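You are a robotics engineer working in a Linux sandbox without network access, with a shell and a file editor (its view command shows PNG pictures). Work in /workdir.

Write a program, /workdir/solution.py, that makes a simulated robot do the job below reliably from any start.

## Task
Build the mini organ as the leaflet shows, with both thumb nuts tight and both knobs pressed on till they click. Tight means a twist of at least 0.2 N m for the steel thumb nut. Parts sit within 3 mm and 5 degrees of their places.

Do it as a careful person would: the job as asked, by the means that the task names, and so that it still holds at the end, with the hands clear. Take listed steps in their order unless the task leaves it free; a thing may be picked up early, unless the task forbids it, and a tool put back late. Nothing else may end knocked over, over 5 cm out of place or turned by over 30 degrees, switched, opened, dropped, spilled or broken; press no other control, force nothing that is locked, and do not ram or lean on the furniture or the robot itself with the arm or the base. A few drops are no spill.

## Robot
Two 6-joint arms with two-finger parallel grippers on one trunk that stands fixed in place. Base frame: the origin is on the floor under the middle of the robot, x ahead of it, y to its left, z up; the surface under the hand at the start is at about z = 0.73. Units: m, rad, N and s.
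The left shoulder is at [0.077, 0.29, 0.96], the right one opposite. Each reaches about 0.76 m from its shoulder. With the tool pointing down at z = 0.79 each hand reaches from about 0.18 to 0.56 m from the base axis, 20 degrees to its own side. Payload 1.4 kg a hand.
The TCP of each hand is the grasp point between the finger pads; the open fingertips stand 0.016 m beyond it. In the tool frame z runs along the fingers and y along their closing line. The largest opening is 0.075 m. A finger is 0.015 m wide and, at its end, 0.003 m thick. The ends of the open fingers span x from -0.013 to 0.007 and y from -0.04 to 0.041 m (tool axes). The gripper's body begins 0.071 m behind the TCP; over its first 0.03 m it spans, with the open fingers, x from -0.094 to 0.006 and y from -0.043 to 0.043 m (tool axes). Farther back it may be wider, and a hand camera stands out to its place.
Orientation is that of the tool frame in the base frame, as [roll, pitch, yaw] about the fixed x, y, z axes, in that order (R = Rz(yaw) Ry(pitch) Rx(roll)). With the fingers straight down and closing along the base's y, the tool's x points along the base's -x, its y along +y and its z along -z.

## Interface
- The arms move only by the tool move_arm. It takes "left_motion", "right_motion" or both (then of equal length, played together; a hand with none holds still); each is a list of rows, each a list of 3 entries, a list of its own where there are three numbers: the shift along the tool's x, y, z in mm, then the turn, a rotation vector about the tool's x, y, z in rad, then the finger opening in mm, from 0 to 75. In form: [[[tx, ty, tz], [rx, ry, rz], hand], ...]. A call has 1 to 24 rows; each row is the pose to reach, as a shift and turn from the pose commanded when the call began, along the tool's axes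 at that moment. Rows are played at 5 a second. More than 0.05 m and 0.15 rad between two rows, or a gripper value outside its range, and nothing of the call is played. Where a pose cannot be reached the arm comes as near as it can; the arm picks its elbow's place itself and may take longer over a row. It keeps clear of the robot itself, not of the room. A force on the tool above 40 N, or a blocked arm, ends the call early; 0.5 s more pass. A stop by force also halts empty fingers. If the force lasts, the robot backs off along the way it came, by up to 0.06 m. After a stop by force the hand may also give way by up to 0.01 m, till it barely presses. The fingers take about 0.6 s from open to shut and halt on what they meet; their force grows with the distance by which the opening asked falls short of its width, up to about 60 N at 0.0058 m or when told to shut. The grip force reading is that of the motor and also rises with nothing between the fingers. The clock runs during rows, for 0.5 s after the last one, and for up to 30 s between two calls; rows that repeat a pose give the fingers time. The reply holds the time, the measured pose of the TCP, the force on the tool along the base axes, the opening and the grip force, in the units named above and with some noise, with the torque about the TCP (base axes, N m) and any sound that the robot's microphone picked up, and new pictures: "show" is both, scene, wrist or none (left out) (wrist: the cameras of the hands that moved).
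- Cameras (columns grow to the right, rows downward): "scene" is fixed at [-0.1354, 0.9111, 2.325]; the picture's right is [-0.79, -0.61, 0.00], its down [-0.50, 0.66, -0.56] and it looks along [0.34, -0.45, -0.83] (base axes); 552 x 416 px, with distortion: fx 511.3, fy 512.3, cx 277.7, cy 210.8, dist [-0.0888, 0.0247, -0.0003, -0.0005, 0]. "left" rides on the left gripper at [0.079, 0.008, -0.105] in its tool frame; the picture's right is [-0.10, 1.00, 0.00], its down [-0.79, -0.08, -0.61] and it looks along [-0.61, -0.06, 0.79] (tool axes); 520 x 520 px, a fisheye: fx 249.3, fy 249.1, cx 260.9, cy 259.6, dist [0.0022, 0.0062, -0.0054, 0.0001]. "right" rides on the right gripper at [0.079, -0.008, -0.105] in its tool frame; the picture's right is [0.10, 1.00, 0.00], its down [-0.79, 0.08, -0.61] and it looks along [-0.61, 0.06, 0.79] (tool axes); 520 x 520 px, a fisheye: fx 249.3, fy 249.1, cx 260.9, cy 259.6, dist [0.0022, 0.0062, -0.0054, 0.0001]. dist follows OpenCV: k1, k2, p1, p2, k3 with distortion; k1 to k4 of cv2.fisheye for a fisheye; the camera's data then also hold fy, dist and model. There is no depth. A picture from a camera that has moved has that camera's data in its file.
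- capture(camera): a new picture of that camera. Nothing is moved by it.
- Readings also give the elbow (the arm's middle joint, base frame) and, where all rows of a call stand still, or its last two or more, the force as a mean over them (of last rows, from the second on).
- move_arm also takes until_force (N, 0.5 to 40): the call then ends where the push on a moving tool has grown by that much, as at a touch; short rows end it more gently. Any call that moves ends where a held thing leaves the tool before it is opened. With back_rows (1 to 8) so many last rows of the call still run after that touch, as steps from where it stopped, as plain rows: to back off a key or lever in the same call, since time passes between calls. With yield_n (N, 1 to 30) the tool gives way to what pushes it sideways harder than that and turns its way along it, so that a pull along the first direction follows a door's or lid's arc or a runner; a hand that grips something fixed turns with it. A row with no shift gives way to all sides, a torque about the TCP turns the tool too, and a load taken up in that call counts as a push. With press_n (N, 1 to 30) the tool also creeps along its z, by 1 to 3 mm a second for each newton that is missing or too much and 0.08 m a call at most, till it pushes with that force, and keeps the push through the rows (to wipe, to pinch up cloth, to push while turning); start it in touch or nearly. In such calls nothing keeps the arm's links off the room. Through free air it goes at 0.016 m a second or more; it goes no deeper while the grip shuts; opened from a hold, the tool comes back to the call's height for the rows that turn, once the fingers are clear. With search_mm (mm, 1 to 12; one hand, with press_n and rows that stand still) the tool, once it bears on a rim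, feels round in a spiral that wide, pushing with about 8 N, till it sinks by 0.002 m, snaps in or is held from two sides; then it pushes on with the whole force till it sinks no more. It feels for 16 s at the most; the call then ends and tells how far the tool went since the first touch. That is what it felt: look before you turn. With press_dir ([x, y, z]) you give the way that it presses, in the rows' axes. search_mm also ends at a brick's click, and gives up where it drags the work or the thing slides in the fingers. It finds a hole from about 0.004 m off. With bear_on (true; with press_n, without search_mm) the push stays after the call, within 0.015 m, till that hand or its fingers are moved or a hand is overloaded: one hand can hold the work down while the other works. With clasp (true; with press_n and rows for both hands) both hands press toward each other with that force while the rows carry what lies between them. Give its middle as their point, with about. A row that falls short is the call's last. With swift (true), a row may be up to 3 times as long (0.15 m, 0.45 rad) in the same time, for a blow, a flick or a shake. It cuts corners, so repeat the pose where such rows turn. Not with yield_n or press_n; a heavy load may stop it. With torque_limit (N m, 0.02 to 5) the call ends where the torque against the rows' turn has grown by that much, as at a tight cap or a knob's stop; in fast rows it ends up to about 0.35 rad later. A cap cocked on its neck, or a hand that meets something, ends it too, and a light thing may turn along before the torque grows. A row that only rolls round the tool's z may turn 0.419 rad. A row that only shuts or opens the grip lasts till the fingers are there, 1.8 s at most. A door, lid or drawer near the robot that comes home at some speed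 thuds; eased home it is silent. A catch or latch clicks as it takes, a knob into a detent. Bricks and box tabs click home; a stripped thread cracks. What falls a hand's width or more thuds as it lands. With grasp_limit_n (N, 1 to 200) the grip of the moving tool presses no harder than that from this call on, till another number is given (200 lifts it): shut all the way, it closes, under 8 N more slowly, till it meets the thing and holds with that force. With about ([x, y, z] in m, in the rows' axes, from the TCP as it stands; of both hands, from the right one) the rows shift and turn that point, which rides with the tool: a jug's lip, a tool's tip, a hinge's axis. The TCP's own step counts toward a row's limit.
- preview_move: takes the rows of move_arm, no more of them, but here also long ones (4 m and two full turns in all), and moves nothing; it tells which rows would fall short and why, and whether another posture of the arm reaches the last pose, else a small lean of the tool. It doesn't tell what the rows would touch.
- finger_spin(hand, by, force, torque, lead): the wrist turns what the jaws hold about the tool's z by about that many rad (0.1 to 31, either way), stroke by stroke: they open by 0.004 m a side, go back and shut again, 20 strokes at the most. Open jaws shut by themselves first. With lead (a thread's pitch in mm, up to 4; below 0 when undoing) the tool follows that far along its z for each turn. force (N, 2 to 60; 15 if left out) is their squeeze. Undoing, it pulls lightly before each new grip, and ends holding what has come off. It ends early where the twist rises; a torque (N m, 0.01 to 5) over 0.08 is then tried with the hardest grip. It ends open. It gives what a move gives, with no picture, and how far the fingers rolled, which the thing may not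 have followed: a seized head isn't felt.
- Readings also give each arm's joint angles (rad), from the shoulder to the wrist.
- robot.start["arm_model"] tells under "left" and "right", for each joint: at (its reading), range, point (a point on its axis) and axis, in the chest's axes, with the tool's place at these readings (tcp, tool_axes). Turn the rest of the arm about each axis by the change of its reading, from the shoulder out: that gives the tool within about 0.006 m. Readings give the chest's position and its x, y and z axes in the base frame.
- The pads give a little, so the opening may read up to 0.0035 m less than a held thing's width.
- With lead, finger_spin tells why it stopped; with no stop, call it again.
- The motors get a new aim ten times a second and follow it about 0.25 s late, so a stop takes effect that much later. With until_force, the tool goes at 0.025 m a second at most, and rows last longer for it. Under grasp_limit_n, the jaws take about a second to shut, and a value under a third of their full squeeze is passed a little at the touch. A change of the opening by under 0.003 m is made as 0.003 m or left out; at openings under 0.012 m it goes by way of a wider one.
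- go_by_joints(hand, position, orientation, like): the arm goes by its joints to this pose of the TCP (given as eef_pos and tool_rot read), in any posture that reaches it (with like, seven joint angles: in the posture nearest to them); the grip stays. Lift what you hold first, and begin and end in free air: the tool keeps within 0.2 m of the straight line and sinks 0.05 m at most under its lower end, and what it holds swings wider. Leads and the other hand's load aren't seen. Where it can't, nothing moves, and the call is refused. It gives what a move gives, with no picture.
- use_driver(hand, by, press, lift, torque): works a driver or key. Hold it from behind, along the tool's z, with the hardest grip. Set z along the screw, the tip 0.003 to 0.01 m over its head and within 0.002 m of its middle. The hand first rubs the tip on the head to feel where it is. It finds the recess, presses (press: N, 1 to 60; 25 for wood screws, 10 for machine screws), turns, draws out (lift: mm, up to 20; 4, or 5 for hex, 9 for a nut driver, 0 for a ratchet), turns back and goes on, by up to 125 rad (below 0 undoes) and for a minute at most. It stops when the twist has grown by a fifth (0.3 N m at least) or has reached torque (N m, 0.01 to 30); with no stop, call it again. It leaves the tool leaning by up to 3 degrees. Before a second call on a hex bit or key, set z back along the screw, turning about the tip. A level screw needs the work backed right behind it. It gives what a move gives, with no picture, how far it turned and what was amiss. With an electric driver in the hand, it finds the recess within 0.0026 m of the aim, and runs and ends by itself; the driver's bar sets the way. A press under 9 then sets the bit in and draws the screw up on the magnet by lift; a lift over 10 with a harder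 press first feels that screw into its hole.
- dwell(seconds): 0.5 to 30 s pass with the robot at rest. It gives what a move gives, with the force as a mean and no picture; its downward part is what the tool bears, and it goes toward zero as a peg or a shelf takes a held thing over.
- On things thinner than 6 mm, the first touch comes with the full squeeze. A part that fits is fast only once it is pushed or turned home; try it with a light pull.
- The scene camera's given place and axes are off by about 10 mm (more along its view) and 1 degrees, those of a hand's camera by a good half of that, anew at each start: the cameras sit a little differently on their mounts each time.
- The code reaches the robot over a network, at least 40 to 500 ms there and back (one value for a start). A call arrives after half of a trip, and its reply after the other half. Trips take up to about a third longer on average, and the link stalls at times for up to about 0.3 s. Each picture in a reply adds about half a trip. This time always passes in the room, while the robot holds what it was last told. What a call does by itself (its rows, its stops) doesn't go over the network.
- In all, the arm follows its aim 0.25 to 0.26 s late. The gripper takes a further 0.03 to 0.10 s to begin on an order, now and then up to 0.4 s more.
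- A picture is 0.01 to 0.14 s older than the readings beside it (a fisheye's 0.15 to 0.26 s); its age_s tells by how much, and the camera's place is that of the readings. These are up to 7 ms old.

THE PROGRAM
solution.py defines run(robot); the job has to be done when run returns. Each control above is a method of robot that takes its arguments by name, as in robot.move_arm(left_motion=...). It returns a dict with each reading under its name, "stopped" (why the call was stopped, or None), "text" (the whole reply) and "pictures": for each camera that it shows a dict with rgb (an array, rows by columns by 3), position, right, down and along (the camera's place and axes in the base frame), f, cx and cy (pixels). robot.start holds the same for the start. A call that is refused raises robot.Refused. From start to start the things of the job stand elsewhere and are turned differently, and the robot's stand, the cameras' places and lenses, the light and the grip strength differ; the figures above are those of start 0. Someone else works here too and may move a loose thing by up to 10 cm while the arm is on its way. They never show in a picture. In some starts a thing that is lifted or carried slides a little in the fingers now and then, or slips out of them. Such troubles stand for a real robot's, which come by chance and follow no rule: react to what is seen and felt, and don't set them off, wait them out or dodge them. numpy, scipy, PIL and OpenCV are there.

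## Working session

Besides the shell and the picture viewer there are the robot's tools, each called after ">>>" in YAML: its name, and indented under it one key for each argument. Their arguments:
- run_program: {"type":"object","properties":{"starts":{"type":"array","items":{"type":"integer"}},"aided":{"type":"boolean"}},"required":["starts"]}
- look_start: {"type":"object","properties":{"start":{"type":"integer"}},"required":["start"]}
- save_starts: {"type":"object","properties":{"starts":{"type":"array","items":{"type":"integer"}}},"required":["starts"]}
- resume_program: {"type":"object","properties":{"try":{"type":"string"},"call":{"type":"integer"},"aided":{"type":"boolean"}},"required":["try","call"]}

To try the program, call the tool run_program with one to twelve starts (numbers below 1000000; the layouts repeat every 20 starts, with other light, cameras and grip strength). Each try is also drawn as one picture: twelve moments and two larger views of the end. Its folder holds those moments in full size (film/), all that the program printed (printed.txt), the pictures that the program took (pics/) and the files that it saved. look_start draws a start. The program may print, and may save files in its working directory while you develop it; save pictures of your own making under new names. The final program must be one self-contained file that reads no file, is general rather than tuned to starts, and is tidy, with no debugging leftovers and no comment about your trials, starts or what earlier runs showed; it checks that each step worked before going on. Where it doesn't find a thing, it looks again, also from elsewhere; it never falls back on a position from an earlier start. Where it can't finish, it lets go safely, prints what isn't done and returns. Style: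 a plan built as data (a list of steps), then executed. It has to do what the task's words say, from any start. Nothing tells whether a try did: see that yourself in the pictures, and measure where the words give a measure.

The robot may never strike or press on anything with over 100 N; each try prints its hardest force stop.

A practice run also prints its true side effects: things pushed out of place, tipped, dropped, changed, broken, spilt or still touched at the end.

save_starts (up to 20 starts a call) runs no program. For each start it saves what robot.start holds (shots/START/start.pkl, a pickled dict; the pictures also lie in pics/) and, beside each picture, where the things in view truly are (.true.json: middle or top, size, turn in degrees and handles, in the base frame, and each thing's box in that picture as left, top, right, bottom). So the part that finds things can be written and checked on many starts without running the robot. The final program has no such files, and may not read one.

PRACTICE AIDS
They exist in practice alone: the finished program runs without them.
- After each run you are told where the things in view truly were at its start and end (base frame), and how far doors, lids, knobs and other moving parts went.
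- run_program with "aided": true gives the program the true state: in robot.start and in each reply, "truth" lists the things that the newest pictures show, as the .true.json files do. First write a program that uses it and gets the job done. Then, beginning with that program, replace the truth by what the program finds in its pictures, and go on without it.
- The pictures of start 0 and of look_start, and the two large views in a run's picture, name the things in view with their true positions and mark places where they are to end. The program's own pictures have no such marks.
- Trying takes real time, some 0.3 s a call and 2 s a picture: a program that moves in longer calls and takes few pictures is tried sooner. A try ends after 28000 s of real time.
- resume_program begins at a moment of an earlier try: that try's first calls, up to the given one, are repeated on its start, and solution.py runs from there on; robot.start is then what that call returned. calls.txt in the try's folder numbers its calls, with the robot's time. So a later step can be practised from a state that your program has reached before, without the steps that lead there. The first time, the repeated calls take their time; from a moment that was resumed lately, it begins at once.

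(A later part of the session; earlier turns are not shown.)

View /workdir/dev/v/a.png

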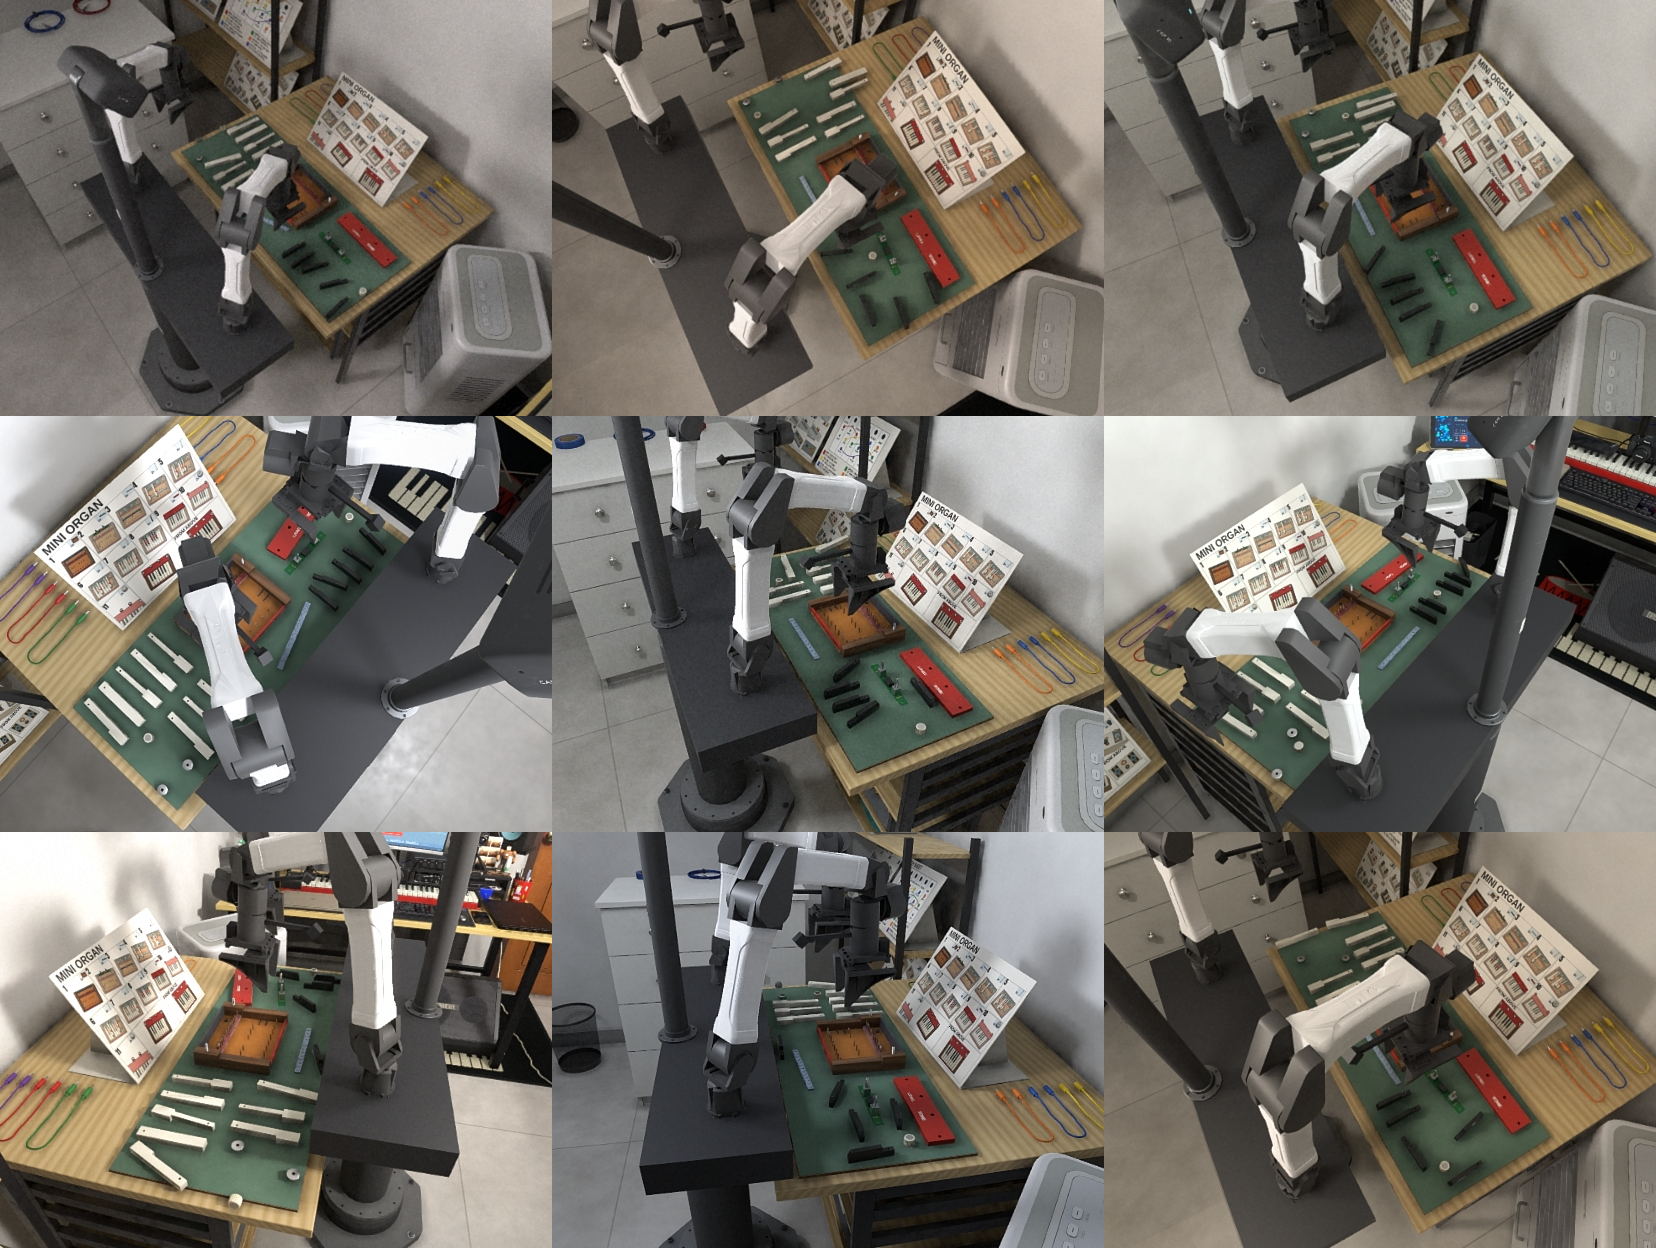

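View /workdir/dev/v/b.png

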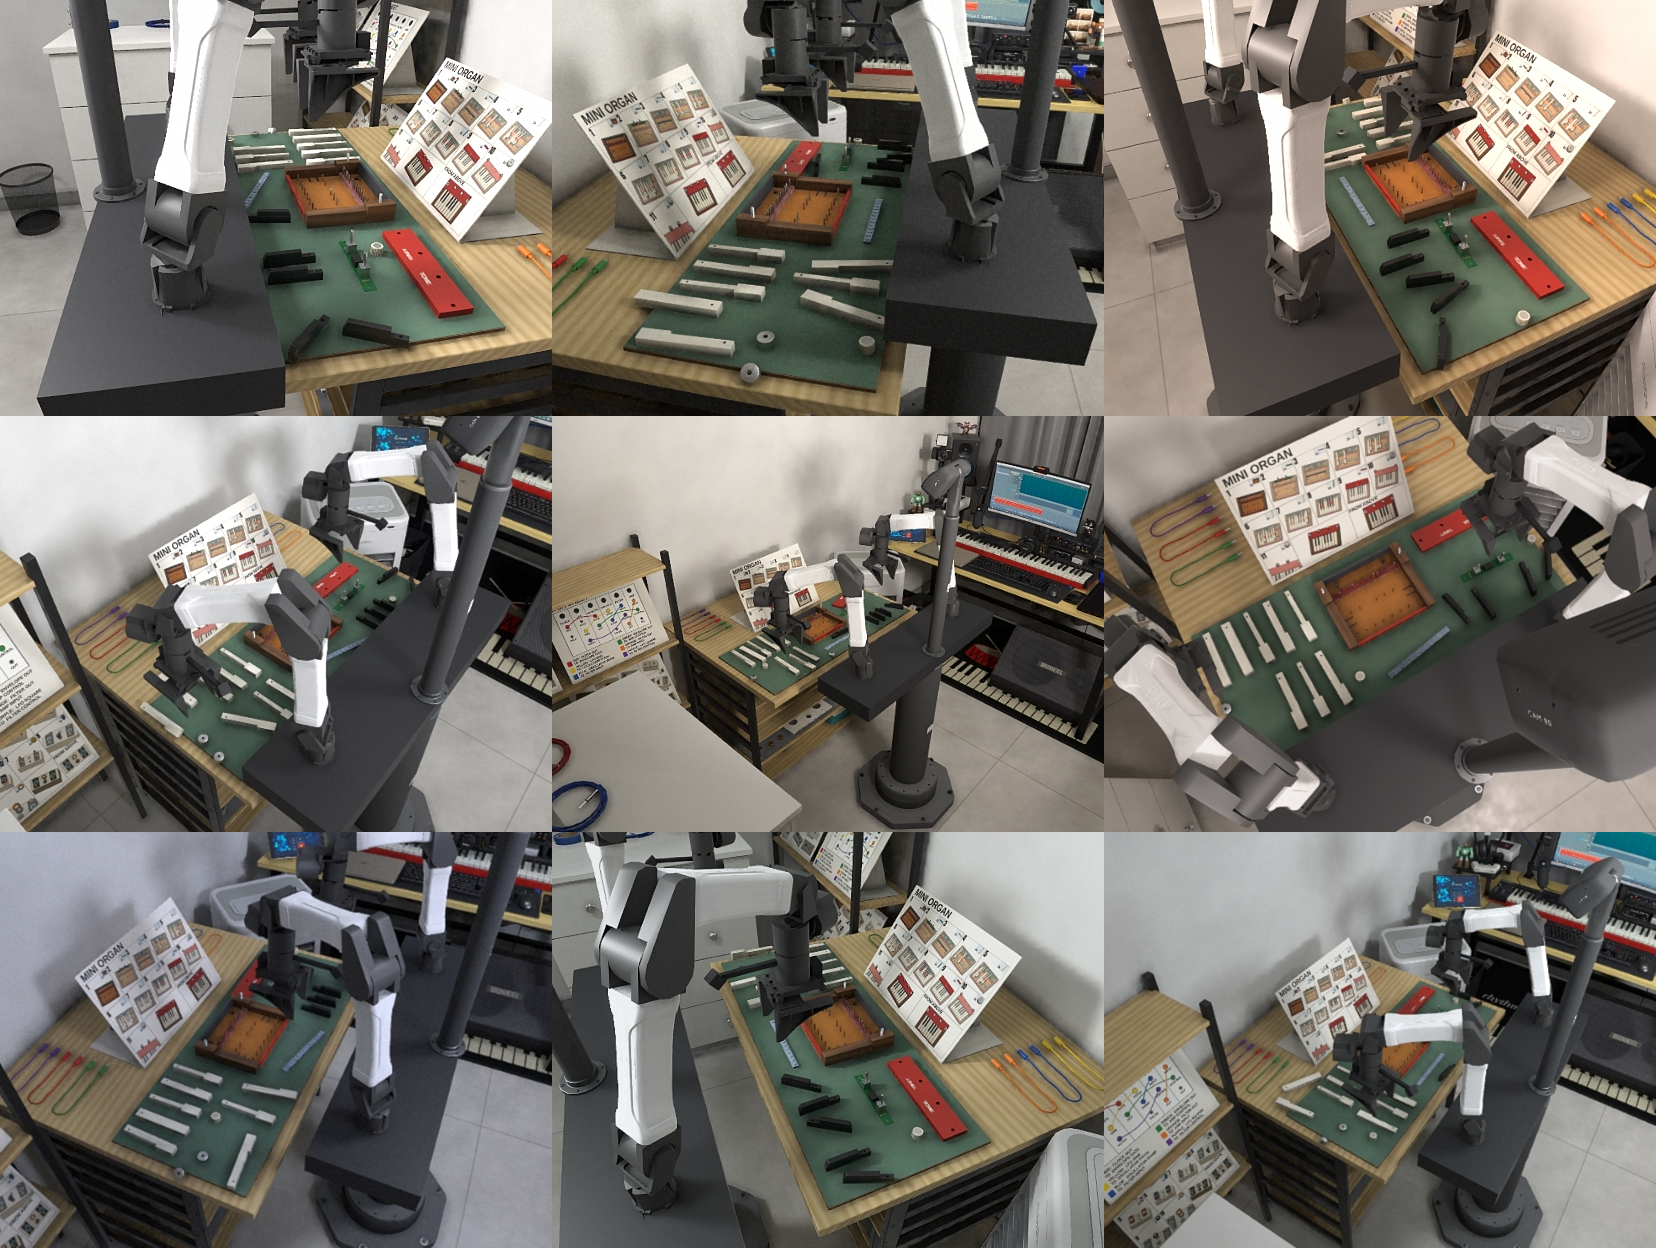

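```bash
cd /workdir; cat > dev/cam.py <<'E'
import numpy as np, cv2, json, pickle
def axes(p): return np.array([p['right'],p['down'],p['along']],float).T
def K(p): return np.array([[p['f'],0,p['cx']],[0,p['fy'],p['cy']],[0,0,1.]])
def rays(p,uv):
    uv=np.asarray(uv,float).reshape(-1,1,2)
    if p['model']=='fisheye':
        m=np.stack([(uv[:,0,0]-p['cx'])/p['f'],(uv[:,0,1]-p['cy'])/p['fy']],1)
        td=np.linalg.norm(m,axis=1)+1e-12; t=td.copy(); k=p['dist']
        for _ in range(10): t=td/(1+k[0]*t**2+k[1]*t**4+k[2]*t**6+k[3]*t**8)
        d=np.c_[m/td[:,None]*np.sin(t)[:,None],np.cos(t)]
    else:
        m=cv2.undistortPoints(uv,K(p),np.array(p['dist'],float))[:,0]
        d=np.c_[m,np.ones(len(m))]; d/=np.linalg.norm(d,axis=1)[:,None]
    return d@axes(p).T
def onz(p,uv,z):
    d=rays(p,uv); o=np.array(p['position']); return o+d*((z-o[2])/d[:,2])[:,None]
def start(s): return pickle.load(open(f'/workdir/shots/{s}/start.pkl','rb'))
def truth(s):
    T={}
    for c in ['scene','left','right']:
        for x in json.load(open(f'/workdir/shots/{s}/pics/000_{c}.true.json'))['things']:
            T[(x['name'],tuple(x['centre']))]=x
    return list(T.values())
E
cd dev; python3 - <<'E'
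from cam import *
np.set_printoptions(precision=3,suppress=True,linewidth=200)
p=start(16)['pictures']['scene']
print(onz(p,[[1272-1104,583-416],[1411-1104,508-416]],0.737))
for z in (0.9,0.95,1.0): print(onz(p,[[1215-1104,460-416],[1370-1104,385-416]],z))
p=start(3)['pictures']['scene']
print(onz(p,[[877-552,100],[955-552,207]],0.737))
for z in (0.9,0.95,1.0): print(onz(p,[[935-552,31],[1026-552,150]],z))
for s in range(20):
    d=start(s); T=truth(s)
    c=[t for t in T if 'case' in t['name']][0]['centre']
    print(s,c[:2],d['left_eef_pos'],d['right_eef_pos'],[(d['pictures'][h]['f'],d['pictures'][h]['cx'],d['pictures'][h]['cy']) for h in ('left',)],d['pictures']['left']['rgb'].shape,d['pictures']['scene']['f'])
    print('    W',[(t['centre'][0],t['centre'][1],int(t['yaw'])) for t in T if 'white' in t['name']])
    print('    B',[(t['centre'][0],t['centre'][1],int(t['yaw'])) for t in T if 'black' in t['name']])
E
```

```text
[[ 0.574  0.173  0.737]
 [ 0.579 -0.245  0.737]]
[[ 0.853  0.15   0.9  ]
 [ 0.863 -0.287  0.9  ]]
[[ 0.808  0.152  0.95 ]
 [ 0.817 -0.262  0.95 ]]
[[ 0.762  0.153  1.   ]
 [ 0.771 -0.237  1.   ]]
[[ 0.731  0.199  0.737]
 [ 0.755 -0.24   0.737]]
[[ 0.948  0.249  0.9  ]
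 [ 0.953 -0.213  0.9  ]]
[[ 0.91   0.216  0.95 ]
 [ 0.915 -0.221  0.95 ]]
[[ 0.873  0.183  1.   ]
 [ 0.877 -0.228  1.   ]]
0 [0.494, 0.024] [0.3087, 0.1256, 1.0016] [0.2831, -0.1773, 1.0142] [(249.3, 260.9, 259.6)] (520, 520, 3) 511.3
    W [(0.542, 0.262, -90), (0.366, 0.26, -89), (0.581, 0.465, -78), (0.366, 0.203, -88), (0.541, 0.317, -88), (0.556, 0.225, 91), (0.338, 0.302, -94), (0.541, 0.393, 92)]
    B [(0.35, -0.122, -139), (0.348, -0.2, -88), (0.342, -0.336, -92), (0.349, -0.296, -87), (0.444, -0.41, -89)]
1 [0.393, 0.077] [0.3083, 0.1312, 1.0143] [0.2565, -0.0917, 1.0061] [(249.3, 260.9, 259.6)] (520, 520, 3) 511.3
    W [(0.443, 0.314, -91), (0.267, 0.314, -90), (0.515, 0.482, -72), (0.206, 0.182, 180), (0.542, 0.367, 96), (0.443, 0.258, -89), (0.267, 0.371, -92), (0.399, 0.421, 165)]
    B [(0.27, -0.086, -93), (0.243, -0.145, -89), (0.243, -0.194, -91), (0.28, -0.239, 106), (0.217, -0.335, -48)]
2 [0.535, 0.023] [0.2787, 0.4433, 0.9609] [0.3038, -0.1339, 0.9624] [(249.3, 260.9, 259.6)] (520, 520, 3) 511.3
    W [(0.585, 0.26, -91), (0.409, 0.26, -90), (0.585, 0.428, -92), (0.409, 0.203, -88), (0.585, 0.315, -88), (0.585, 0.204, -89), (0.416, 0.315, 76), (0.585, 0.372, -90)]
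    B [(0.386, -0.152, -92), (0.386, -0.2, -89), (0.4, -0.247, -105), (0.408, -0.328, -112), (0.364, -0.397, -83)]
3 [0.535, -0.027] [0.2836, 0.4335, 0.9614] [0.354, -0.1746, 0.9624] [(249.3, 260.9, 259.6)] (520, 520, 3) 368.4
    W [(0.585, 0.21, -91), (0.409, 0.21, -90), (0.626, 0.382, 95), (0.409, 0.153, -88), (0.668, 0.272, -90), (0.585, 0.154, -89), (0.403, 0.271, -82), (0.688, 0.313, 91)]
    B [(0.363, -0.197, -112), (0.551, -0.414, -11), (0.386, -0.298, -91), (0.36, -0.38, -6), (0.438, -0.431, -10)]
4 [0.438, -0.031] [0.2932, 0.4142, 0.96] [0.2864, -0.1708, 1.0055] [(249.3, 260.9, 259.6)] (520, 520, 3) 501.2
    W [(0.489, 0.206, -91), (0.313, 0.206, -90), (0.514, 0.355, -92), (0.313, 0.15, -89), (0.489, 0.261, -89), (0.489, 0.15, -89), (0.313, 0.263, -92), (0.489, 0.318, -90)]
    B [(0.258, -0.171, -58), (0.288, -0.253, 80), (0.289, -0.302, -91), (0.289, -0.349, -88), (0.3, -0.429, 135)]
5 [0.391, 0.071] [0.3009, 0.1453, 0.9621] [0.2988, -0.1457, 1.0145] [(249.3, 260.9, 259.6)] (520, 520, 3) 452.0
    W [(0.443, 0.308, -91), (0.267, 0.309, -90), (0.444, 0.476, -92), (0.266, 0.253, -89), (0.443, 0.364, -89), (0.442, 0.252, -90), (0.267, 0.366, -92), (0.444, 0.42, -90)]
    B [(0.24, -0.103, -92), (0.255, -0.148, -73), (0.24, -0.199, -91), (0.239, -0.246, -88), (0.241, -0.311, -100)]
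6 [0.435, -0.077] [0.3039, 0.3874, 0.9612] [0.3144, -0.2379, 0.9629] [(249.3, 260.9, 259.6)] (520, 520, 3) 511.3
    W [(0.485, 0.16, -91), (0.309, 0.16, -90), (0.568, 0.35, -71), (0.309, 0.103, -88), (0.485, 0.215, -88), (0.485, 0.104, -89), (0.367, 0.269, -8), (0.485, 0.272, -90)]
    B [(0.327, -0.244, -67), (0.286, -0.3, -89), (0.286, -0.348, -91), (0.296, -0.392, 106), (0.458, -0.386, -1)]
7 [0.435, -0.077] [0.3015, 0.3932, 0.9628] [0.3009, -0.2532, 0.9627] [(249.3, 260.9, 259.6)] (520, 520, 3) 511.3
    W [(0.485, 0.16, -91), (0.309, 0.16, -90), (0.454, 0.325, 94), (0.309, 0.103, -88), (0.485, 0.215, -88), (0.485, 0.104, -89), (0.309, 0.216, -92), (0.485, 0.272, -90)]
    B [(0.286, -0.252, -92), (0.286, -0.3, -89), (0.3, -0.503, -133), (0.286, -0.396, -88), (0.286, -0.444, -90)]
8 [0.385, 0.073] [0.3077, 0.1269, 0.9627] [0.354, -0.1742, 0.9608] [(249.3, 260.9, 259.6)] (520, 520, 3) 414.5
    W [(0.435, 0.31, -91), (0.259, 0.31, -90), (0.433, 0.485, 66), (0.238, 0.237, -98), (0.433, 0.366, 83), (0.435, 0.254, -89), (0.259, 0.366, -92), (0.435, 0.422, -90)]
    B [(0.187, 0.114, 21), (0.264, -0.137, -130), (0.212, -0.297, 91), (0.236, -0.246, -88), (0.351, -0.296, -100)]
9 [0.399, 0.069] [0.2961, 0.1542, 1.0092] [0.3118, -0.1165, 0.9881] [(249.3, 260.9, 259.6)] (520, 520, 3) 511.3
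    W [(0.449, 0.306, -91), (0.273, 0.306, -90), (0.4, 0.479, 70), (0.273, 0.249, -88), (0.449, 0.362, -88), (0.449, 0.25, -89), (0.273, 0.362, -91), (0.448, 0.418, -90)]
    B [(0.197, 0.091, 179), (0.325, -0.346, -85), (0.318, -0.252, 1), (0.301, -0.132, -28), (0.411, -0.228, -7)]
10 [0.485, -0.027] [0.2866, 0.4212, 0.9601] [0.3208, -0.2296, 1.0037] [(249.3, 260.9, 259.6)] (520, 520, 3) 405.7
    W [(0.535, 0.21, -91), (0.359, 0.21, -90), (0.512, 0.412, -100), (0.359, 0.153, -88), (0.535, 0.265, -88), (0.535, 0.154, -89), (0.339, 0.423, -92), (0.535, 0.322, -90)]
    B [(0.336, -0.202, -92), (0.336, -0.25, -89), (0.391, -0.437, -87), (0.462, -0.348, 103), (0.311, -0.341, 3)]
11 [0.385, 0.123] [0.3092, 0.242, 0.9958] [0.2674, -0.056, 1.0121] [(249.3, 260.9, 259.6)] (520, 520, 3) 467.6
    W [(0.435, 0.36, -91), (0.259, 0.36, -90), (0.435, 0.528, -92), (0.259, 0.304, -88), (0.435, 0.415, -88), (0.435, 0.304, -89), (0.259, 0.416, -92), (0.435, 0.472, -90)]
    B [(0.222, 0.051, 80), (0.236, -0.1, -89), (0.236, -0.148, -91), (0.227, -0.29, -46), (0.32, -0.302, -118)]
12 [0.385, 0.023] [0.3243, 0.0809, 0.9622] [0.3295, -0.2167, 0.9627] [(249.3, 260.9, 259.6)] (520, 520, 3) 506.6
    W [(0.435, 0.26, -91), (0.259, 0.26, -90), (0.436, 0.442, 94), (0.24, 0.209, 102), (0.435, 0.315, -88), (0.435, 0.204, -89), (0.234, 0.325, 74), (0.487, 0.364, 90)]
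    B [(0.236, -0.152, -92), (0.219, -0.292, -73), (0.236, -0.248, -91), (0.229, -0.39, 91), (0.403, -0.215, 7)]
13 [0.435, 0.023] [0.2791, 0.437, 0.9962] [0.2809, -0.1815, 1.0212] [(249.3, 260.9, 259.6)] (520, 520, 3) 455.0
    W [(0.485, 0.26, -91), (0.297, 0.165, 90), (0.545, 0.423, -98), (0.309, 0.203, -88), (0.485, 0.315, -88), (0.485, 0.204, -89), (0.271, 0.325, 162), (0.485, 0.372, -90)]
    B [(0.33, -0.141, -91), (0.286, -0.2, -89), (0.316, -0.258, -104), (0.331, -0.308, -74), (0.267, -0.385, -32)]
14 [0.385, -0.027] [0.2939, 0.4107, 0.9601] [0.3376, -0.2051, 0.9625] [(249.3, 260.9, 259.6)] (520, 520, 3) 511.3
    W [(0.435, 0.21, -91), (0.259, 0.21, -90), (0.462, 0.421, -87), (0.259, 0.154, -88), (0.435, 0.265, -88), (0.435, 0.154, -89), (0.281, 0.289, -64), (0.498, 0.335, 89)]
    B [(0.236, -0.202, -92), (0.236, -0.25, -89), (0.236, -0.298, -91), (0.31, -0.428, -11), (0.215, -0.425, 38)]
15 [0.535, 0.073] [0.2643, 0.4604, 0.9622] [0.3021, -0.1418, 0.9946] [(249.3, 260.9, 259.6)] (520, 520, 3) 511.3
    W [(0.585, 0.31, -91), (0.382, 0.303, -88), (0.577, 0.458, -88), (0.409, 0.253, -88), (0.585, 0.365, -88), (0.585, 0.254, -89), (0.409, 0.366, -92), (0.572, 0.409, -85)]
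    B [(0.412, 0.035, -6), (0.386, -0.15, -89), (0.386, -0.198, -91), (0.386, -0.246, -88), (0.383, -0.327, -66)]
16 [0.397, -0.021] [0.2992, 0.4002, 0.9606] [0.2862, -0.2714, 0.9627] [(249.3, 260.9, 259.6)] (520, 520, 3) 465.6
    W [(0.449, 0.216, -91), (0.273, 0.217, -90), (0.45, 0.384, -92), (0.273, 0.16, -89), (0.449, 0.271, -89), (0.449, 0.159, -90), (0.273, 0.273, -92), (0.45, 0.327, -90)]
    B [(0.27, -0.178, 99), (0.247, -0.243, -89), (0.246, -0.378, -105), (0.257, -0.449, -124), (0.389, -0.412, -1)]
17 [0.485, 0.073] [0.2944, 0.1584, 1.0004] [0.2948, -0.1542, 1.0145] [(249.3, 260.9, 259.6)] (520, 520, 3) 511.3
    W [(0.535, 0.31, -91), (0.359, 0.31, -90), (0.535, 0.478, -92), (0.336, 0.231, -81), (0.535, 0.365, -88), (0.535, 0.254, -89), (0.31, 0.44, 8), (0.535, 0.422, -90)]
    B [(0.336, -0.102, -92), (0.336, -0.15, -89), (0.336, -0.198, -91), (0.31, -0.283, 35), (0.413, -0.23, 1)]
18 [0.535, 0.073] [0.264, 0.4643, 0.9621] [0.3163, -0.1041, 0.9626] [(249.3, 260.9, 259.6)] (520, 520, 3) 419.2
    W [(0.585, 0.31, -91), (0.427, 0.538, 4), (0.585, 0.478, -92), (0.409, 0.254, -88), (0.585, 0.366, -88), (0.585, 0.254, -89), (0.384, 0.358, 93), (0.585, 0.422, -90)]
    B [(0.371, -0.08, -130), (0.386, -0.15, -89), (0.385, -0.207, 56), (0.404, -0.346, -113), (0.386, -0.294, -90)]
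19 [0.487, 0.026] [0.2809, 0.4357, 1.0013] [0.3463, -0.1895, 0.9623] [(249.3, 260.9, 259.6)] (520, 520, 3) 511.3
    W [(0.54, 0.262, -92), (0.364, 0.265, -91), (0.62, 0.43, 97), (0.363, 0.208, -89), (0.541, 0.317, -89), (0.539, 0.206, -90), (0.363, 0.331, 93), (0.676, 0.324, -28)]
    B [(0.273, 0.015, 171), (0.379, -0.28, -82), (0.305, -0.195, 116), (0.426, -0.406, -87), (0.347, -0.366, 162)]
```

```bash
cd /workdir; cat > dev/exlib.py <<'E'
import numpy as np, cv2, pickle
from scipy.spatial.transform import Rotation as Rot
np.set_printoptions(precision=4,suppress=True,linewidth=200)
DOWN=np.diag([-1.,1,-1])
def Rz(a): return Rot.from_euler('z',a).as_matrix()
def Ry(a): return Rot.from_euler('y',a).as_matrix()
def Rx(a): return Rot.from_euler('x',a).as_matrix()
def ori(yaw=0,pitch=0,roll=0): return Rz(np.radians(yaw))@Ry(-np.radians(pitch))@Rx(np.radians(roll))@DOWN
class Arm:
    def __init__(s,robot,h,log):
        s.r=robot;s.h=h;s.last=robot.start;s.log=log
        s.p,s.R=s.read(); s.g=75.
    def read(s,d=None):
        d=d or s.last
        return np.array(d[s.h+'_eef_pos']),Rot.from_euler('xyz',d[s.h+'_tool_rot']).as_matrix()
    def rows(s,p,R,g=None,step=.04,hold=0):
        g=s.g if g is None else g
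        dp=s.R.T@(np.array(p)-s.p); dr=Rot.from_matrix(s.R.T@R).as_rotvec()
        n=int(max(1,np.ceil(np.linalg.norm(dp)/step),np.ceil(np.linalg.norm(dr)/.13)))
        return [[(dp*1000*min(1,k/n)).tolist(),(dr*min(1,k/n)).tolist(),g] for k in range(1,n+1+hold)]
    def go(s,p,R,g=None,step=.04,hold=0,tag='',**kw):
        rows=s.rows(p,R,g,step,hold)
        d=s.r.move_arm(**{s.h+'_motion':rows},**kw)
        s.p=np.array(p,float);s.R=R;s.g=rows[-1][2];s.last=d
        mp,mR=s.read()
        print(tag,s.h,'cmd',s.p,'err mm',np.round((mp-s.p)*1000,1),'deg',np.round(np.degrees(Rot.from_matrix(mR@R.T).as_rotvec()),2),'F',d[s.h+'_contact_force'],'gap',d[s.h+'_finger_gap'],d['stopped'])
        s.log.append(dict(tag=tag,h=s.h,p=s.p.copy(),R=R.copy(),d=dict(d)))
        return d
E
cat dev/exlib.py > solution.py; cat >> solution.py <<'E'
def run(robot):
    log=[]
    L=Arm(robot,'left',log);R=Arm(robot,'right',log)
    print([k for k in robot.start.keys()])
    print(robot.start.get('truth'))
    cx,cy=0.385,-0.027
    try:
        d=robot.preview_move(left_motion=L.rows([0.7,0.3,0.8],ori(0,0))); print(d)
        d=R.go([0.30,-0.36,0.96],ori(0,0),show='wrist'); print({k:v for k,v in d.items() if k not in('pictures','truth')})
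        up=np.array([0.643,0,0.766]); n=np.array([-0.766,0,0.643]); b=np.array([cx+0.185,cy,0.737])
        L.go([0.42,0.15,0.97],ori(0,0),show='wrist')
        L.go(b+up*0.2+n*0.15,ori(0,50),show='both',hold=2)
        for v,ys in ((0.30,(0.15,0.075,0,-0.075,-0.15)),(0.22,(-0.15,-0.075,0,0.075,0.15)),(0.14,(0.14,0.05,-0.04,-0.12))):
            for y in ys:
                L.go(b+up*v+n*0.05+[0,y,0],ori(0,50),show='wrist',hold=2)
        L.go([0.42,0.0,0.95],ori(0,0),show='wrist',hold=2)
        L.go([cx+0.09,cy,0.86],ori(0,0),show='wrist',hold=2)
        L.go([cx+0.05,cy,0.83],ori(0,0),show='wrist',hold=2)
        L.go([cx-0.0,cy,0.81],ori(0,0),show='wrist',hold=2)
        L.go([cx-0.0,cy,0.9],ori(0,0))
        L.go([cx+0.12,cy+0.24,0.9],ori(0,0),show='wrist',hold=2)
        L.go([cx+0.12,cy+0.24,0.80],ori(0,0),show='wrist',hold=2)
        L.go([cx-0.06,cy+0.24,0.80],ori(0,0),show='wrist',hold=2)
        L.go([cx-0.06,cy+0.42,0.80],ori(0,0),show='wrist',hold=2)
        R.go([cx+0.13,cy-0.25,0.86],ori(0,0),show='wrist',hold=2)
        R.go([cx+0.01,cy-0.25,0.83],ori(0,0),show='wrist',hold=2)
        R.go([cx-0.09,cy-0.23,0.81],ori(0,0),show='wrist',hold=2)
    finally:
        pickle.dump(log,open('log.pkl','wb'))
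E
```

```text
(no output)
```

>>> run_program:
  starts: [14]
  aided: true

```text
start 14: the program ran to its end; ended at 60 s after 30 calls; force stops 0; side effects: none; picture: runs/003_start14/film.png
truly, at the start (base frame, m): mini organ case middle [0.385, -0.027, 0.769], turned -90.0 degrees; loose white key middle [0.435, 0.21, 0.746], turned -91.0 degrees; loose white key middle [0.259, 0.21, 0.746], turned -90.0 degrees; loose white key middle [0.462, 0.421, 0.742], turned -87.0 degrees; loose white key middle [0.259, 0.154, 0.746], turned -88.0 degrees; loose white key middle [0.435, 0.265, 0.746], turned -88.0 degrees; loose white key middle [0.435, 0.154, 0.746], turned -89.0 degrees; loose white key middle [0.281, 0.289, 0.746], turned -64.0 degrees; loose white key middle [0.498, 0.335, 0.746], turned 89.0 degrees; loose black key middle [0.236, -0.202, 0.751], turned -92.0 degrees; loose black key middle [0.236, -0.25, 0.751], turned -89.0 degrees; loose black key middle [0.236, -0.298, 0.751], turned -91.0 degrees; loose black key middle [0.31, -0.428, 0.751], turned -11.0 degrees; loose black key middle [0.215, -0.425, 0.751], turned 38.0 degrees; contact strip middle [0.231, -0.089, 0.742], turned -110.0 degrees; encoder circuit board middle [0.353, -0.272, 0.763], turned -90.0 degrees
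truly, at the end (base frame, m): mini organ case middle [0.385, -0.027, 0.769], turned -90.0 degrees; loose white key middle [0.435, 0.21, 0.746], turned -91.0 degrees; loose white key middle [0.259, 0.21, 0.746], turned -90.0 degrees; loose white key middle [0.462, 0.421, 0.742], turned -87.0 degrees; loose white key middle [0.259, 0.154, 0.746], turned -88.0 degrees; loose white key middle [0.435, 0.265, 0.746], turned -88.0 degrees; loose white key middle [0.435, 0.154, 0.746], turned -89.0 degrees; loose white key middle [0.281, 0.289, 0.746], turned -64.0 degrees; loose white key middle [0.498, 0.335, 0.746], turned 89.0 degrees; loose black key middle [0.236, -0.202, 0.751], turned -92.0 degrees; loose black key middle [0.236, -0.25, 0.751], turned -89.0 degrees; loose black key middle [0.236, -0.298, 0.751], turned -91.0 degrees; loose black key middle [0.31, -0.428, 0.751], turned -11.0 degrees; loose black key middle [0.215, -0.425, 0.751], turned 38.0 degrees; contact strip middle [0.231, -0.089, 0.742], turned -110.0 degrees; encoder circuit board middle [0.353, -0.272, 0.763], turned -90.0 degrees
732 -0.177   0.9377] err mm [-130.   162.1  -16.3] deg [ 0.21  0.38 -0.08] F [1.9, -0.8, 1.8] gap 0.075 None
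 left cmd [ 0.6732 -0.102   0.9377] err mm [-129.7  161.8  -15.4] deg [0.17 0.1  0.29] F [1.1, -1.0, 0.2] gap 0.075 None
 left cmd [ 0.6732 -0.027   0.9377] err mm [-130.1  161.   -15.4] deg [0.13 0.21 0.36] F [1.4, -0.6, 0.8] gap 0.075 None
 left cmd [0.6732 0.048  0.9377] err mm [-130.1  161.8  -14. ] deg [0.06 0.21 0.28] F [1.1, -0.1, 0.2] gap 0.075 None
 left cmd [0.6732 0.123  0.9377] err mm [-130.9  162.7  -17.8] deg [0.06 0.27 0.39] F [2.1, -1.1, -0.8] gap 0.075 None
 left cmd [0.6217 0.113  0.8764] err mm [-129.8  162.9  -15.2] deg [-0.06  0.21 -0.04] F [1.8, 0.9, 0.2] gap 0.075 None
 left cmd [0.6217 0.023  0.8764] err mm [-128.5  161.2  -15. ] deg [-0.17 -0.31  0.  ] F [-1.1, 0.9, 0.4] gap 0.075 None
 left cmd [ 0.6217 -0.067   0.8764] err mm [-129.3  160.4  -12.8] deg [-0.17 -0.19  0.  ] F [-1.5, 0.7, 0.5] gap 0.075 None
 left cmd [ 0.6217 -0.147   0.8764] err mm [-128.8  162.   -10.1] deg [-0.24 -0.19 -0.03] F [-3.4, 2.9, 0.8] gap 0.075 None
 left cmd [0.42 0.   0.95] err mm [-129.6  157.6  -17.3] deg [ 0.21 -0.17  0.02] F [0.2, -1.1, -0.5] gap 0.075 None
 left cmd [ 0.475 -0.027  0.86 ] err mm [-133.6  160.3  -13.5] deg [ 0.21 -0.17  0.02] F [-1.5, 1.3, 0.3] gap 0.075 None
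 left cmd [ 0.435 -0.027  0.83 ] err mm [-129.5  160.6  -15.1] deg [ 0.32  0.11 -0.02] F [0.9, -1.2, 0.4] gap 0.075 None
 left cmd [ 0.385 -0.027  0.81 ] err mm [-129.3  161.5  -16.4] deg [0.09 0.   0.03] F [0.7, -0.3, -0.2] gap 0.075 None
 left cmd [ 0.385 -0.027  0.9  ] err mm [-130.   161.8  -15.6] deg [0.21 0.11 0.09] F [-0.6, 0.0, -1.3] gap 0.075 None
 left cmd [0.505 0.213 0.9  ] err mm [-131.1  160.7  -15.3] deg [ 0.61 -0.17 -0.03] F [-1.9, 0.8, -0.1] gap 0.075 None
 left cmd [0.505 0.213 0.8  ] err mm [-128.3  161.9  -11.4] deg [ 0.61 -0.29 -0.09] F [0.4, -0.6, 0.1] gap 0.075 None
 left cmd [0.325 0.213 0.8  ] err mm [-128.6  162.2  -15.3] deg [ 0.49  0.23 -0.03] F [1.1, 0.1, -0.3] gap 0.075 None
 left cmd [0.325 0.393 0.8  ] err mm [-129.4  161.   -14.8] deg [ 0.61  0.23 -0.09] F [-0.7, -0.4, -0.3] gap 0.075 None
 right cmd [ 0.515 -0.277  0.86 ] err mm [-0.9 -2.2 -1.5] deg [ 0.09 -0.29 -0.09] F [-3.1, -0.3, -0.6] gap 0.075 None
 right cmd [ 0.395 -0.277  0.83 ] err mm [ 0.3 -2.3 -2.9] deg [ 0.09  0.29 -0.09] F [2.5, -0.6, -1.1] gap 0.075 None
 right cmd [ 0.295 -0.257  0.81 ] err mm [-0.  -2.4  0.2] deg [ 0.21  0.23 -0.21] F [2.5, -1.0, -0.2] gap 0.075 None
```

```bash
cd /workdir; ls runs/003_start14 runs/003_start14/pics | head -40; head -12 runs/003_start14/printed.txt | cut -c1-1500; head -8 runs/003_start14/calls.txt | cut -c1-300
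```

```text
runs/003_start14:
calls.txt
film
film.png
log.pkl
pics
printed.txt
solution.py

runs/003_start14/pics:
000_left.json
000_left.png
000_right.json
000_right.png
000_scene.json
000_scene.png
002_right.json
002_right.png
003_left.json
003_left.png
004_left.json
004_left.png
004_scene.json
004_scene.png
005_left.json
005_left.png
006_left.json
006_left.png
007_left.json
007_left.png
008_left.json
008_left.png
010_left.json
010_left.png
011_left.json
011_left.png
012_left.json
012_left.png
014_left.json
014_left.png
['stopped', 'text', 't', 'left_eef_pos', 'left_tool_rot', 'left_contact_force', 'left_wrist_torque', 'left_finger_gap', 'left_grip_force', 'left_joint angles', 'left_elbow', 'right_eef_pos', 'right_tool_rot', 'right_contact_force', 'right_wrist_torque', 'right_finger_gap', 'right_grip_force', 'right_joint angles', 'right_elbow', 'chest position', 'chest axes', 'truth', 'pictures', 'arm_model']
[{'name': 'mini organ case', 'centre': [0.385, -0.027, 0.769], 'size': [0.236, 0.184, 0.062], 'yaw': -90.0, 'tilt': 0, 'foot_top_z': [0.738, 0.8]}, {'name': 'loose white key', 'centre': [0.435, 0.21, 0.746], 'size': [0.022, 0.14, 0.016], 'yaw': -91.0, 'tilt': 0, 'foot_top_z': [0.738, 0.754]}, {'name': 'loose white key', 'centre': [0.259, 0.21, 0.746], 'size': [0.022, 0.14, 0.016], 'yaw': -90.0, 'tilt': 0, 'foot_top_z': [0.738, 0.754]}, {'name': 'loose white key', 'centre': [0.462, 0.421, 0.742], 'size': [0.022, 0.14, 0.016], 'yaw': -87.0, 'tilt': 34, 'foot_top_z': [0.728, 0.757]}, {'name': 'loose white key', 'centre': [0.259, 0.154, 0.746], 'size': [0.022, 0.14, 0.016], 'yaw': -88.0, 'tilt': 0, 'foot_top_z': [0.738, 0.754]}, {'name': 'loose white key', 'centre': [0.435, 0.265, 0.746], 'size': [0.022, 0.14, 0.016], 'yaw': -88.0, 'tilt': 0, 'foot_top_z': [0.738, 0.754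]}, {'name': 'loose white key', 'centre': [0.435, 0.154, 0.746], 'size': [0.022, 0.14, 0.016], 'yaw': -89.0, 'tilt': 0, 'foot_top_z': [0.738, 0.754]}, {'name': 'loose white key', 'centre': [0.281, 0.289, 0.746], 'size': [0.022, 0.14, 0.016], 'yaw': -64.0, 'tilt': 0, 'foot_top_z': [0.738, 0.754]}, {'name': 'loose white key', 'centre': [0.498, 0.335, 0.746], 'size': [0.022, 0.14, 0.016], 'yaw': 89.0, 'tilt': 0, 'foot_top_z': [0.738, 0.754]}, {'name': 'loose black key', 'centre': [0.236, -0.202, 0.751], 'size': [0.011, 0.094, 0.027], 'yaw': -92.0, 'tilt': 0, 'foot_top_z': [0.738, 0.765]}, {'name': 'loose black key', '
{'stopped': None, 'text': 'left hand would fall short: row 7, 8, 9, 10, 11, 12 (row 7: joint 4 at its end (1 is at the shoulder); short by 0.004 m and 0.0 rad; no clear posture reaches the last pose from here)', 'left hand would fall short': 'row 7, 8, 9, 10, 11, 12 (row 7: joint 4 at its end (1 is at the shoulder); short by 0.004 m and 0.0 rad; no clear posture reaches the last pose from here)', 'truth': [{'name': 'mini organ case', 'centre': [0.385, -0.027, 0.769], 'size': [0.236, 0.184, 0.062], 'yaw': -90.0, 'tilt': 0, 'foot_top_z': [0.738, 0.8]}, {'name': 'loose white key', 'centre': [0.435, 0.21, 0.746], 'size': [0.022, 0.14, 0.016], 'yaw': -91.0, 'tilt': 0, 'foot_top_z': [0.738, 0.754]}, {'name': 'loose white key', 'centre': [0.259, 0.21, 0.746], 'size': [0.022, 0.14, 0.016], 'yaw': -90.0, 'tilt': 0, 'foot_top_z': [0.738, 0.754]}, {'name': 'loose white key', 'centre': [0.462, 0.421, 0.742], 'size': [0.022, 0.14, 0.016], 'yaw': -87.0, 'tilt': 34, 'foot_top_z': [0.728, 0.757]}, {'name': 'loose white key', 'centre': [0.259, 0.154, 0.746], 'size': [0.022, 0.14, 0.016], 'yaw': -88.0, 'tilt': 0, 'foot_top_z': [0.738, 0.754]}, {'name': 'loose white key', 'centre':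 [0.435, 0.265, 0.746], 'size': [0.022, 0.14, 0.016], 'yaw': -88.0, 'tilt': 0, 'foot_top_z': [0.738, 0.754]}, {'name': 'loose white key', 'centre': [0.435, 0.154, 0.746], 'size': [0.022, 0.14, 0.016], 'yaw': -89.0, 'tilt': 0, 'foot_top_z': [0.738, 0.754]}, {'name': 'loose white key', 'centre': [0.281, 0.289, 0.746], '
 right cmd [ 0.3  -0.36  0.96] err mm [ 0.6 -2.5  0.2] deg [-0.21  0.23 -0.21] F [-0.2, 0.1, 0.1] gap 0.075 None
{'stopped': None, 'text': "t: 2.0\nleft_eef_pos: [0.2938, 0.4107, 0.9601]\nleft_tool_rot: [3.127, -0.002, -3.14]\nleft_contact_force: [-0.7, 0.2, -0.1]\nleft_wrist_torque: [-0.02, -0.02, 0.01]\nleft_finger_gap: 0.075\nleft_grip_force: 0.0\nleft_joint angles: [-0.374, 0.101, 0.0, 1.798, 1.237, 1.583, -0.37]\nleft_elbow: [0.104, 0.317, 1.2231]\nright_eef_pos: [0.3006, -0.3625, 0.9602]\nright_tool_rot: [-3.138, -0.004, 3.138]\nright_contact_force: [-0.2, 0.1, 0.1]\nright_wrist_torque: [-0.06, 0.0, -0.07]\nright_finger_gap: 0.075\nright_grip_force: 0.1\nright_joint angles: [-0.215, 0.08, 0.0, 1.822, 1.243, 1.574, -0.211]\nright_elbow: [0.1, -0.3088, 1.2229]\nright joints allow a turn about the tool's z of: [2.443, -1.92]\nchest position: [-0.0001, -0.0002, 0.96]\nchest axes: [[1.0, 0.0, 0.0], [0.0, 1.0, 0.0], [0.0, 0.0, 1.0]]", 't': 2.0, 'left_eef_pos': [0.2938, 0.4107, 0.9601], 'left_tool_rot': [3.127, -0.002, -3.14], 'left_contact_force': [-0.7, 0.2, -0.1], 'left_wrist_torque': [-0.02, -0.02, 0.01], 'left_finger_gap': 0.075, 'left_grip_force': 0.0, 'left_joint angles': [-0.374, 0.101, 0.0, 1.798, 1.237, 1.583, -0.37], 'left_elbow': [0.104, 0.317, 1.2231], 'right_eef_pos': [0.3006, -0.3625, 0.9602], 'right_tool_rot': [-3.138, -0.004, 3.138], 'right_contact_force': [-0.2, 0.1, 0.1], 'right_wrist_torque': [-0.06, 0.0, -0.07], 'right_finger_gap': 0.075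, 'right_grip_force': 0.1, 'right_joint angles': [-0.215, 0.08, 0.0, 1.822, 1.243, 1.574, -0.211], 'right_elbow': [0.1, -0.3088, 1.2
 left cmd [0.42 0.15 0.97] err mm [-0.4 -2.9 -2. ] deg [-0.32 -0.11 -0.02] F [-3.3, 1.4, -1.1] gap 0.075 None
 left cmd [ 0.5837 -0.027   0.9867] err mm [ 1.2 -0.7 12.6] deg [-1.32 -0.9   0.19] F [-0.1, -0.2, 0.6] gap 0.075 None
 left cmd [0.7246 0.123  0.999 ] err mm [-124.2 -138.6   -1.6] deg [-1.3  -1.7  -0.04] F [-0.8, 1.2, 1.4] gap 0.075 None
 left cmd [0.7246 0.048  0.999 ] err mm [-126.4  -60.4   -6.1] deg [-0.53 -0.6   0.08] F [-1.1, 0.4, 0.8] gap 0.075 None
 left cmd [ 0.7246 -0.027   0.999 ] err mm [-127.3   13.3   -7.3] deg [-0.46 -0.48 -0.06] F [0.1, 0.8, 0.0] gap 0.075 None
 left cmd [ 0.7246 -0.102   0.999 ] err mm [-128.1   87.1  -10.1] deg [-0.31 -0.31 -0.  ] F [-0.9, 0.9, 0.4] gap 0.075 None
 left cmd [ 0.7246 -0.177   0.999 ] err mm [-128.3  160.4   -8.3] deg [-0.53 -0.59 -0.15] F [-0.5, 0.5, 0.9] gap 0.075 None
1 0.2 s preview_move
2 2.0 s move_arm
3 4.7 s move_arm
4 7.6 s move_arm
5 9.1 s move_arm
6 10.4 s move_arm
7 11.7 s move_arm
8 13.0 s move_arm
```

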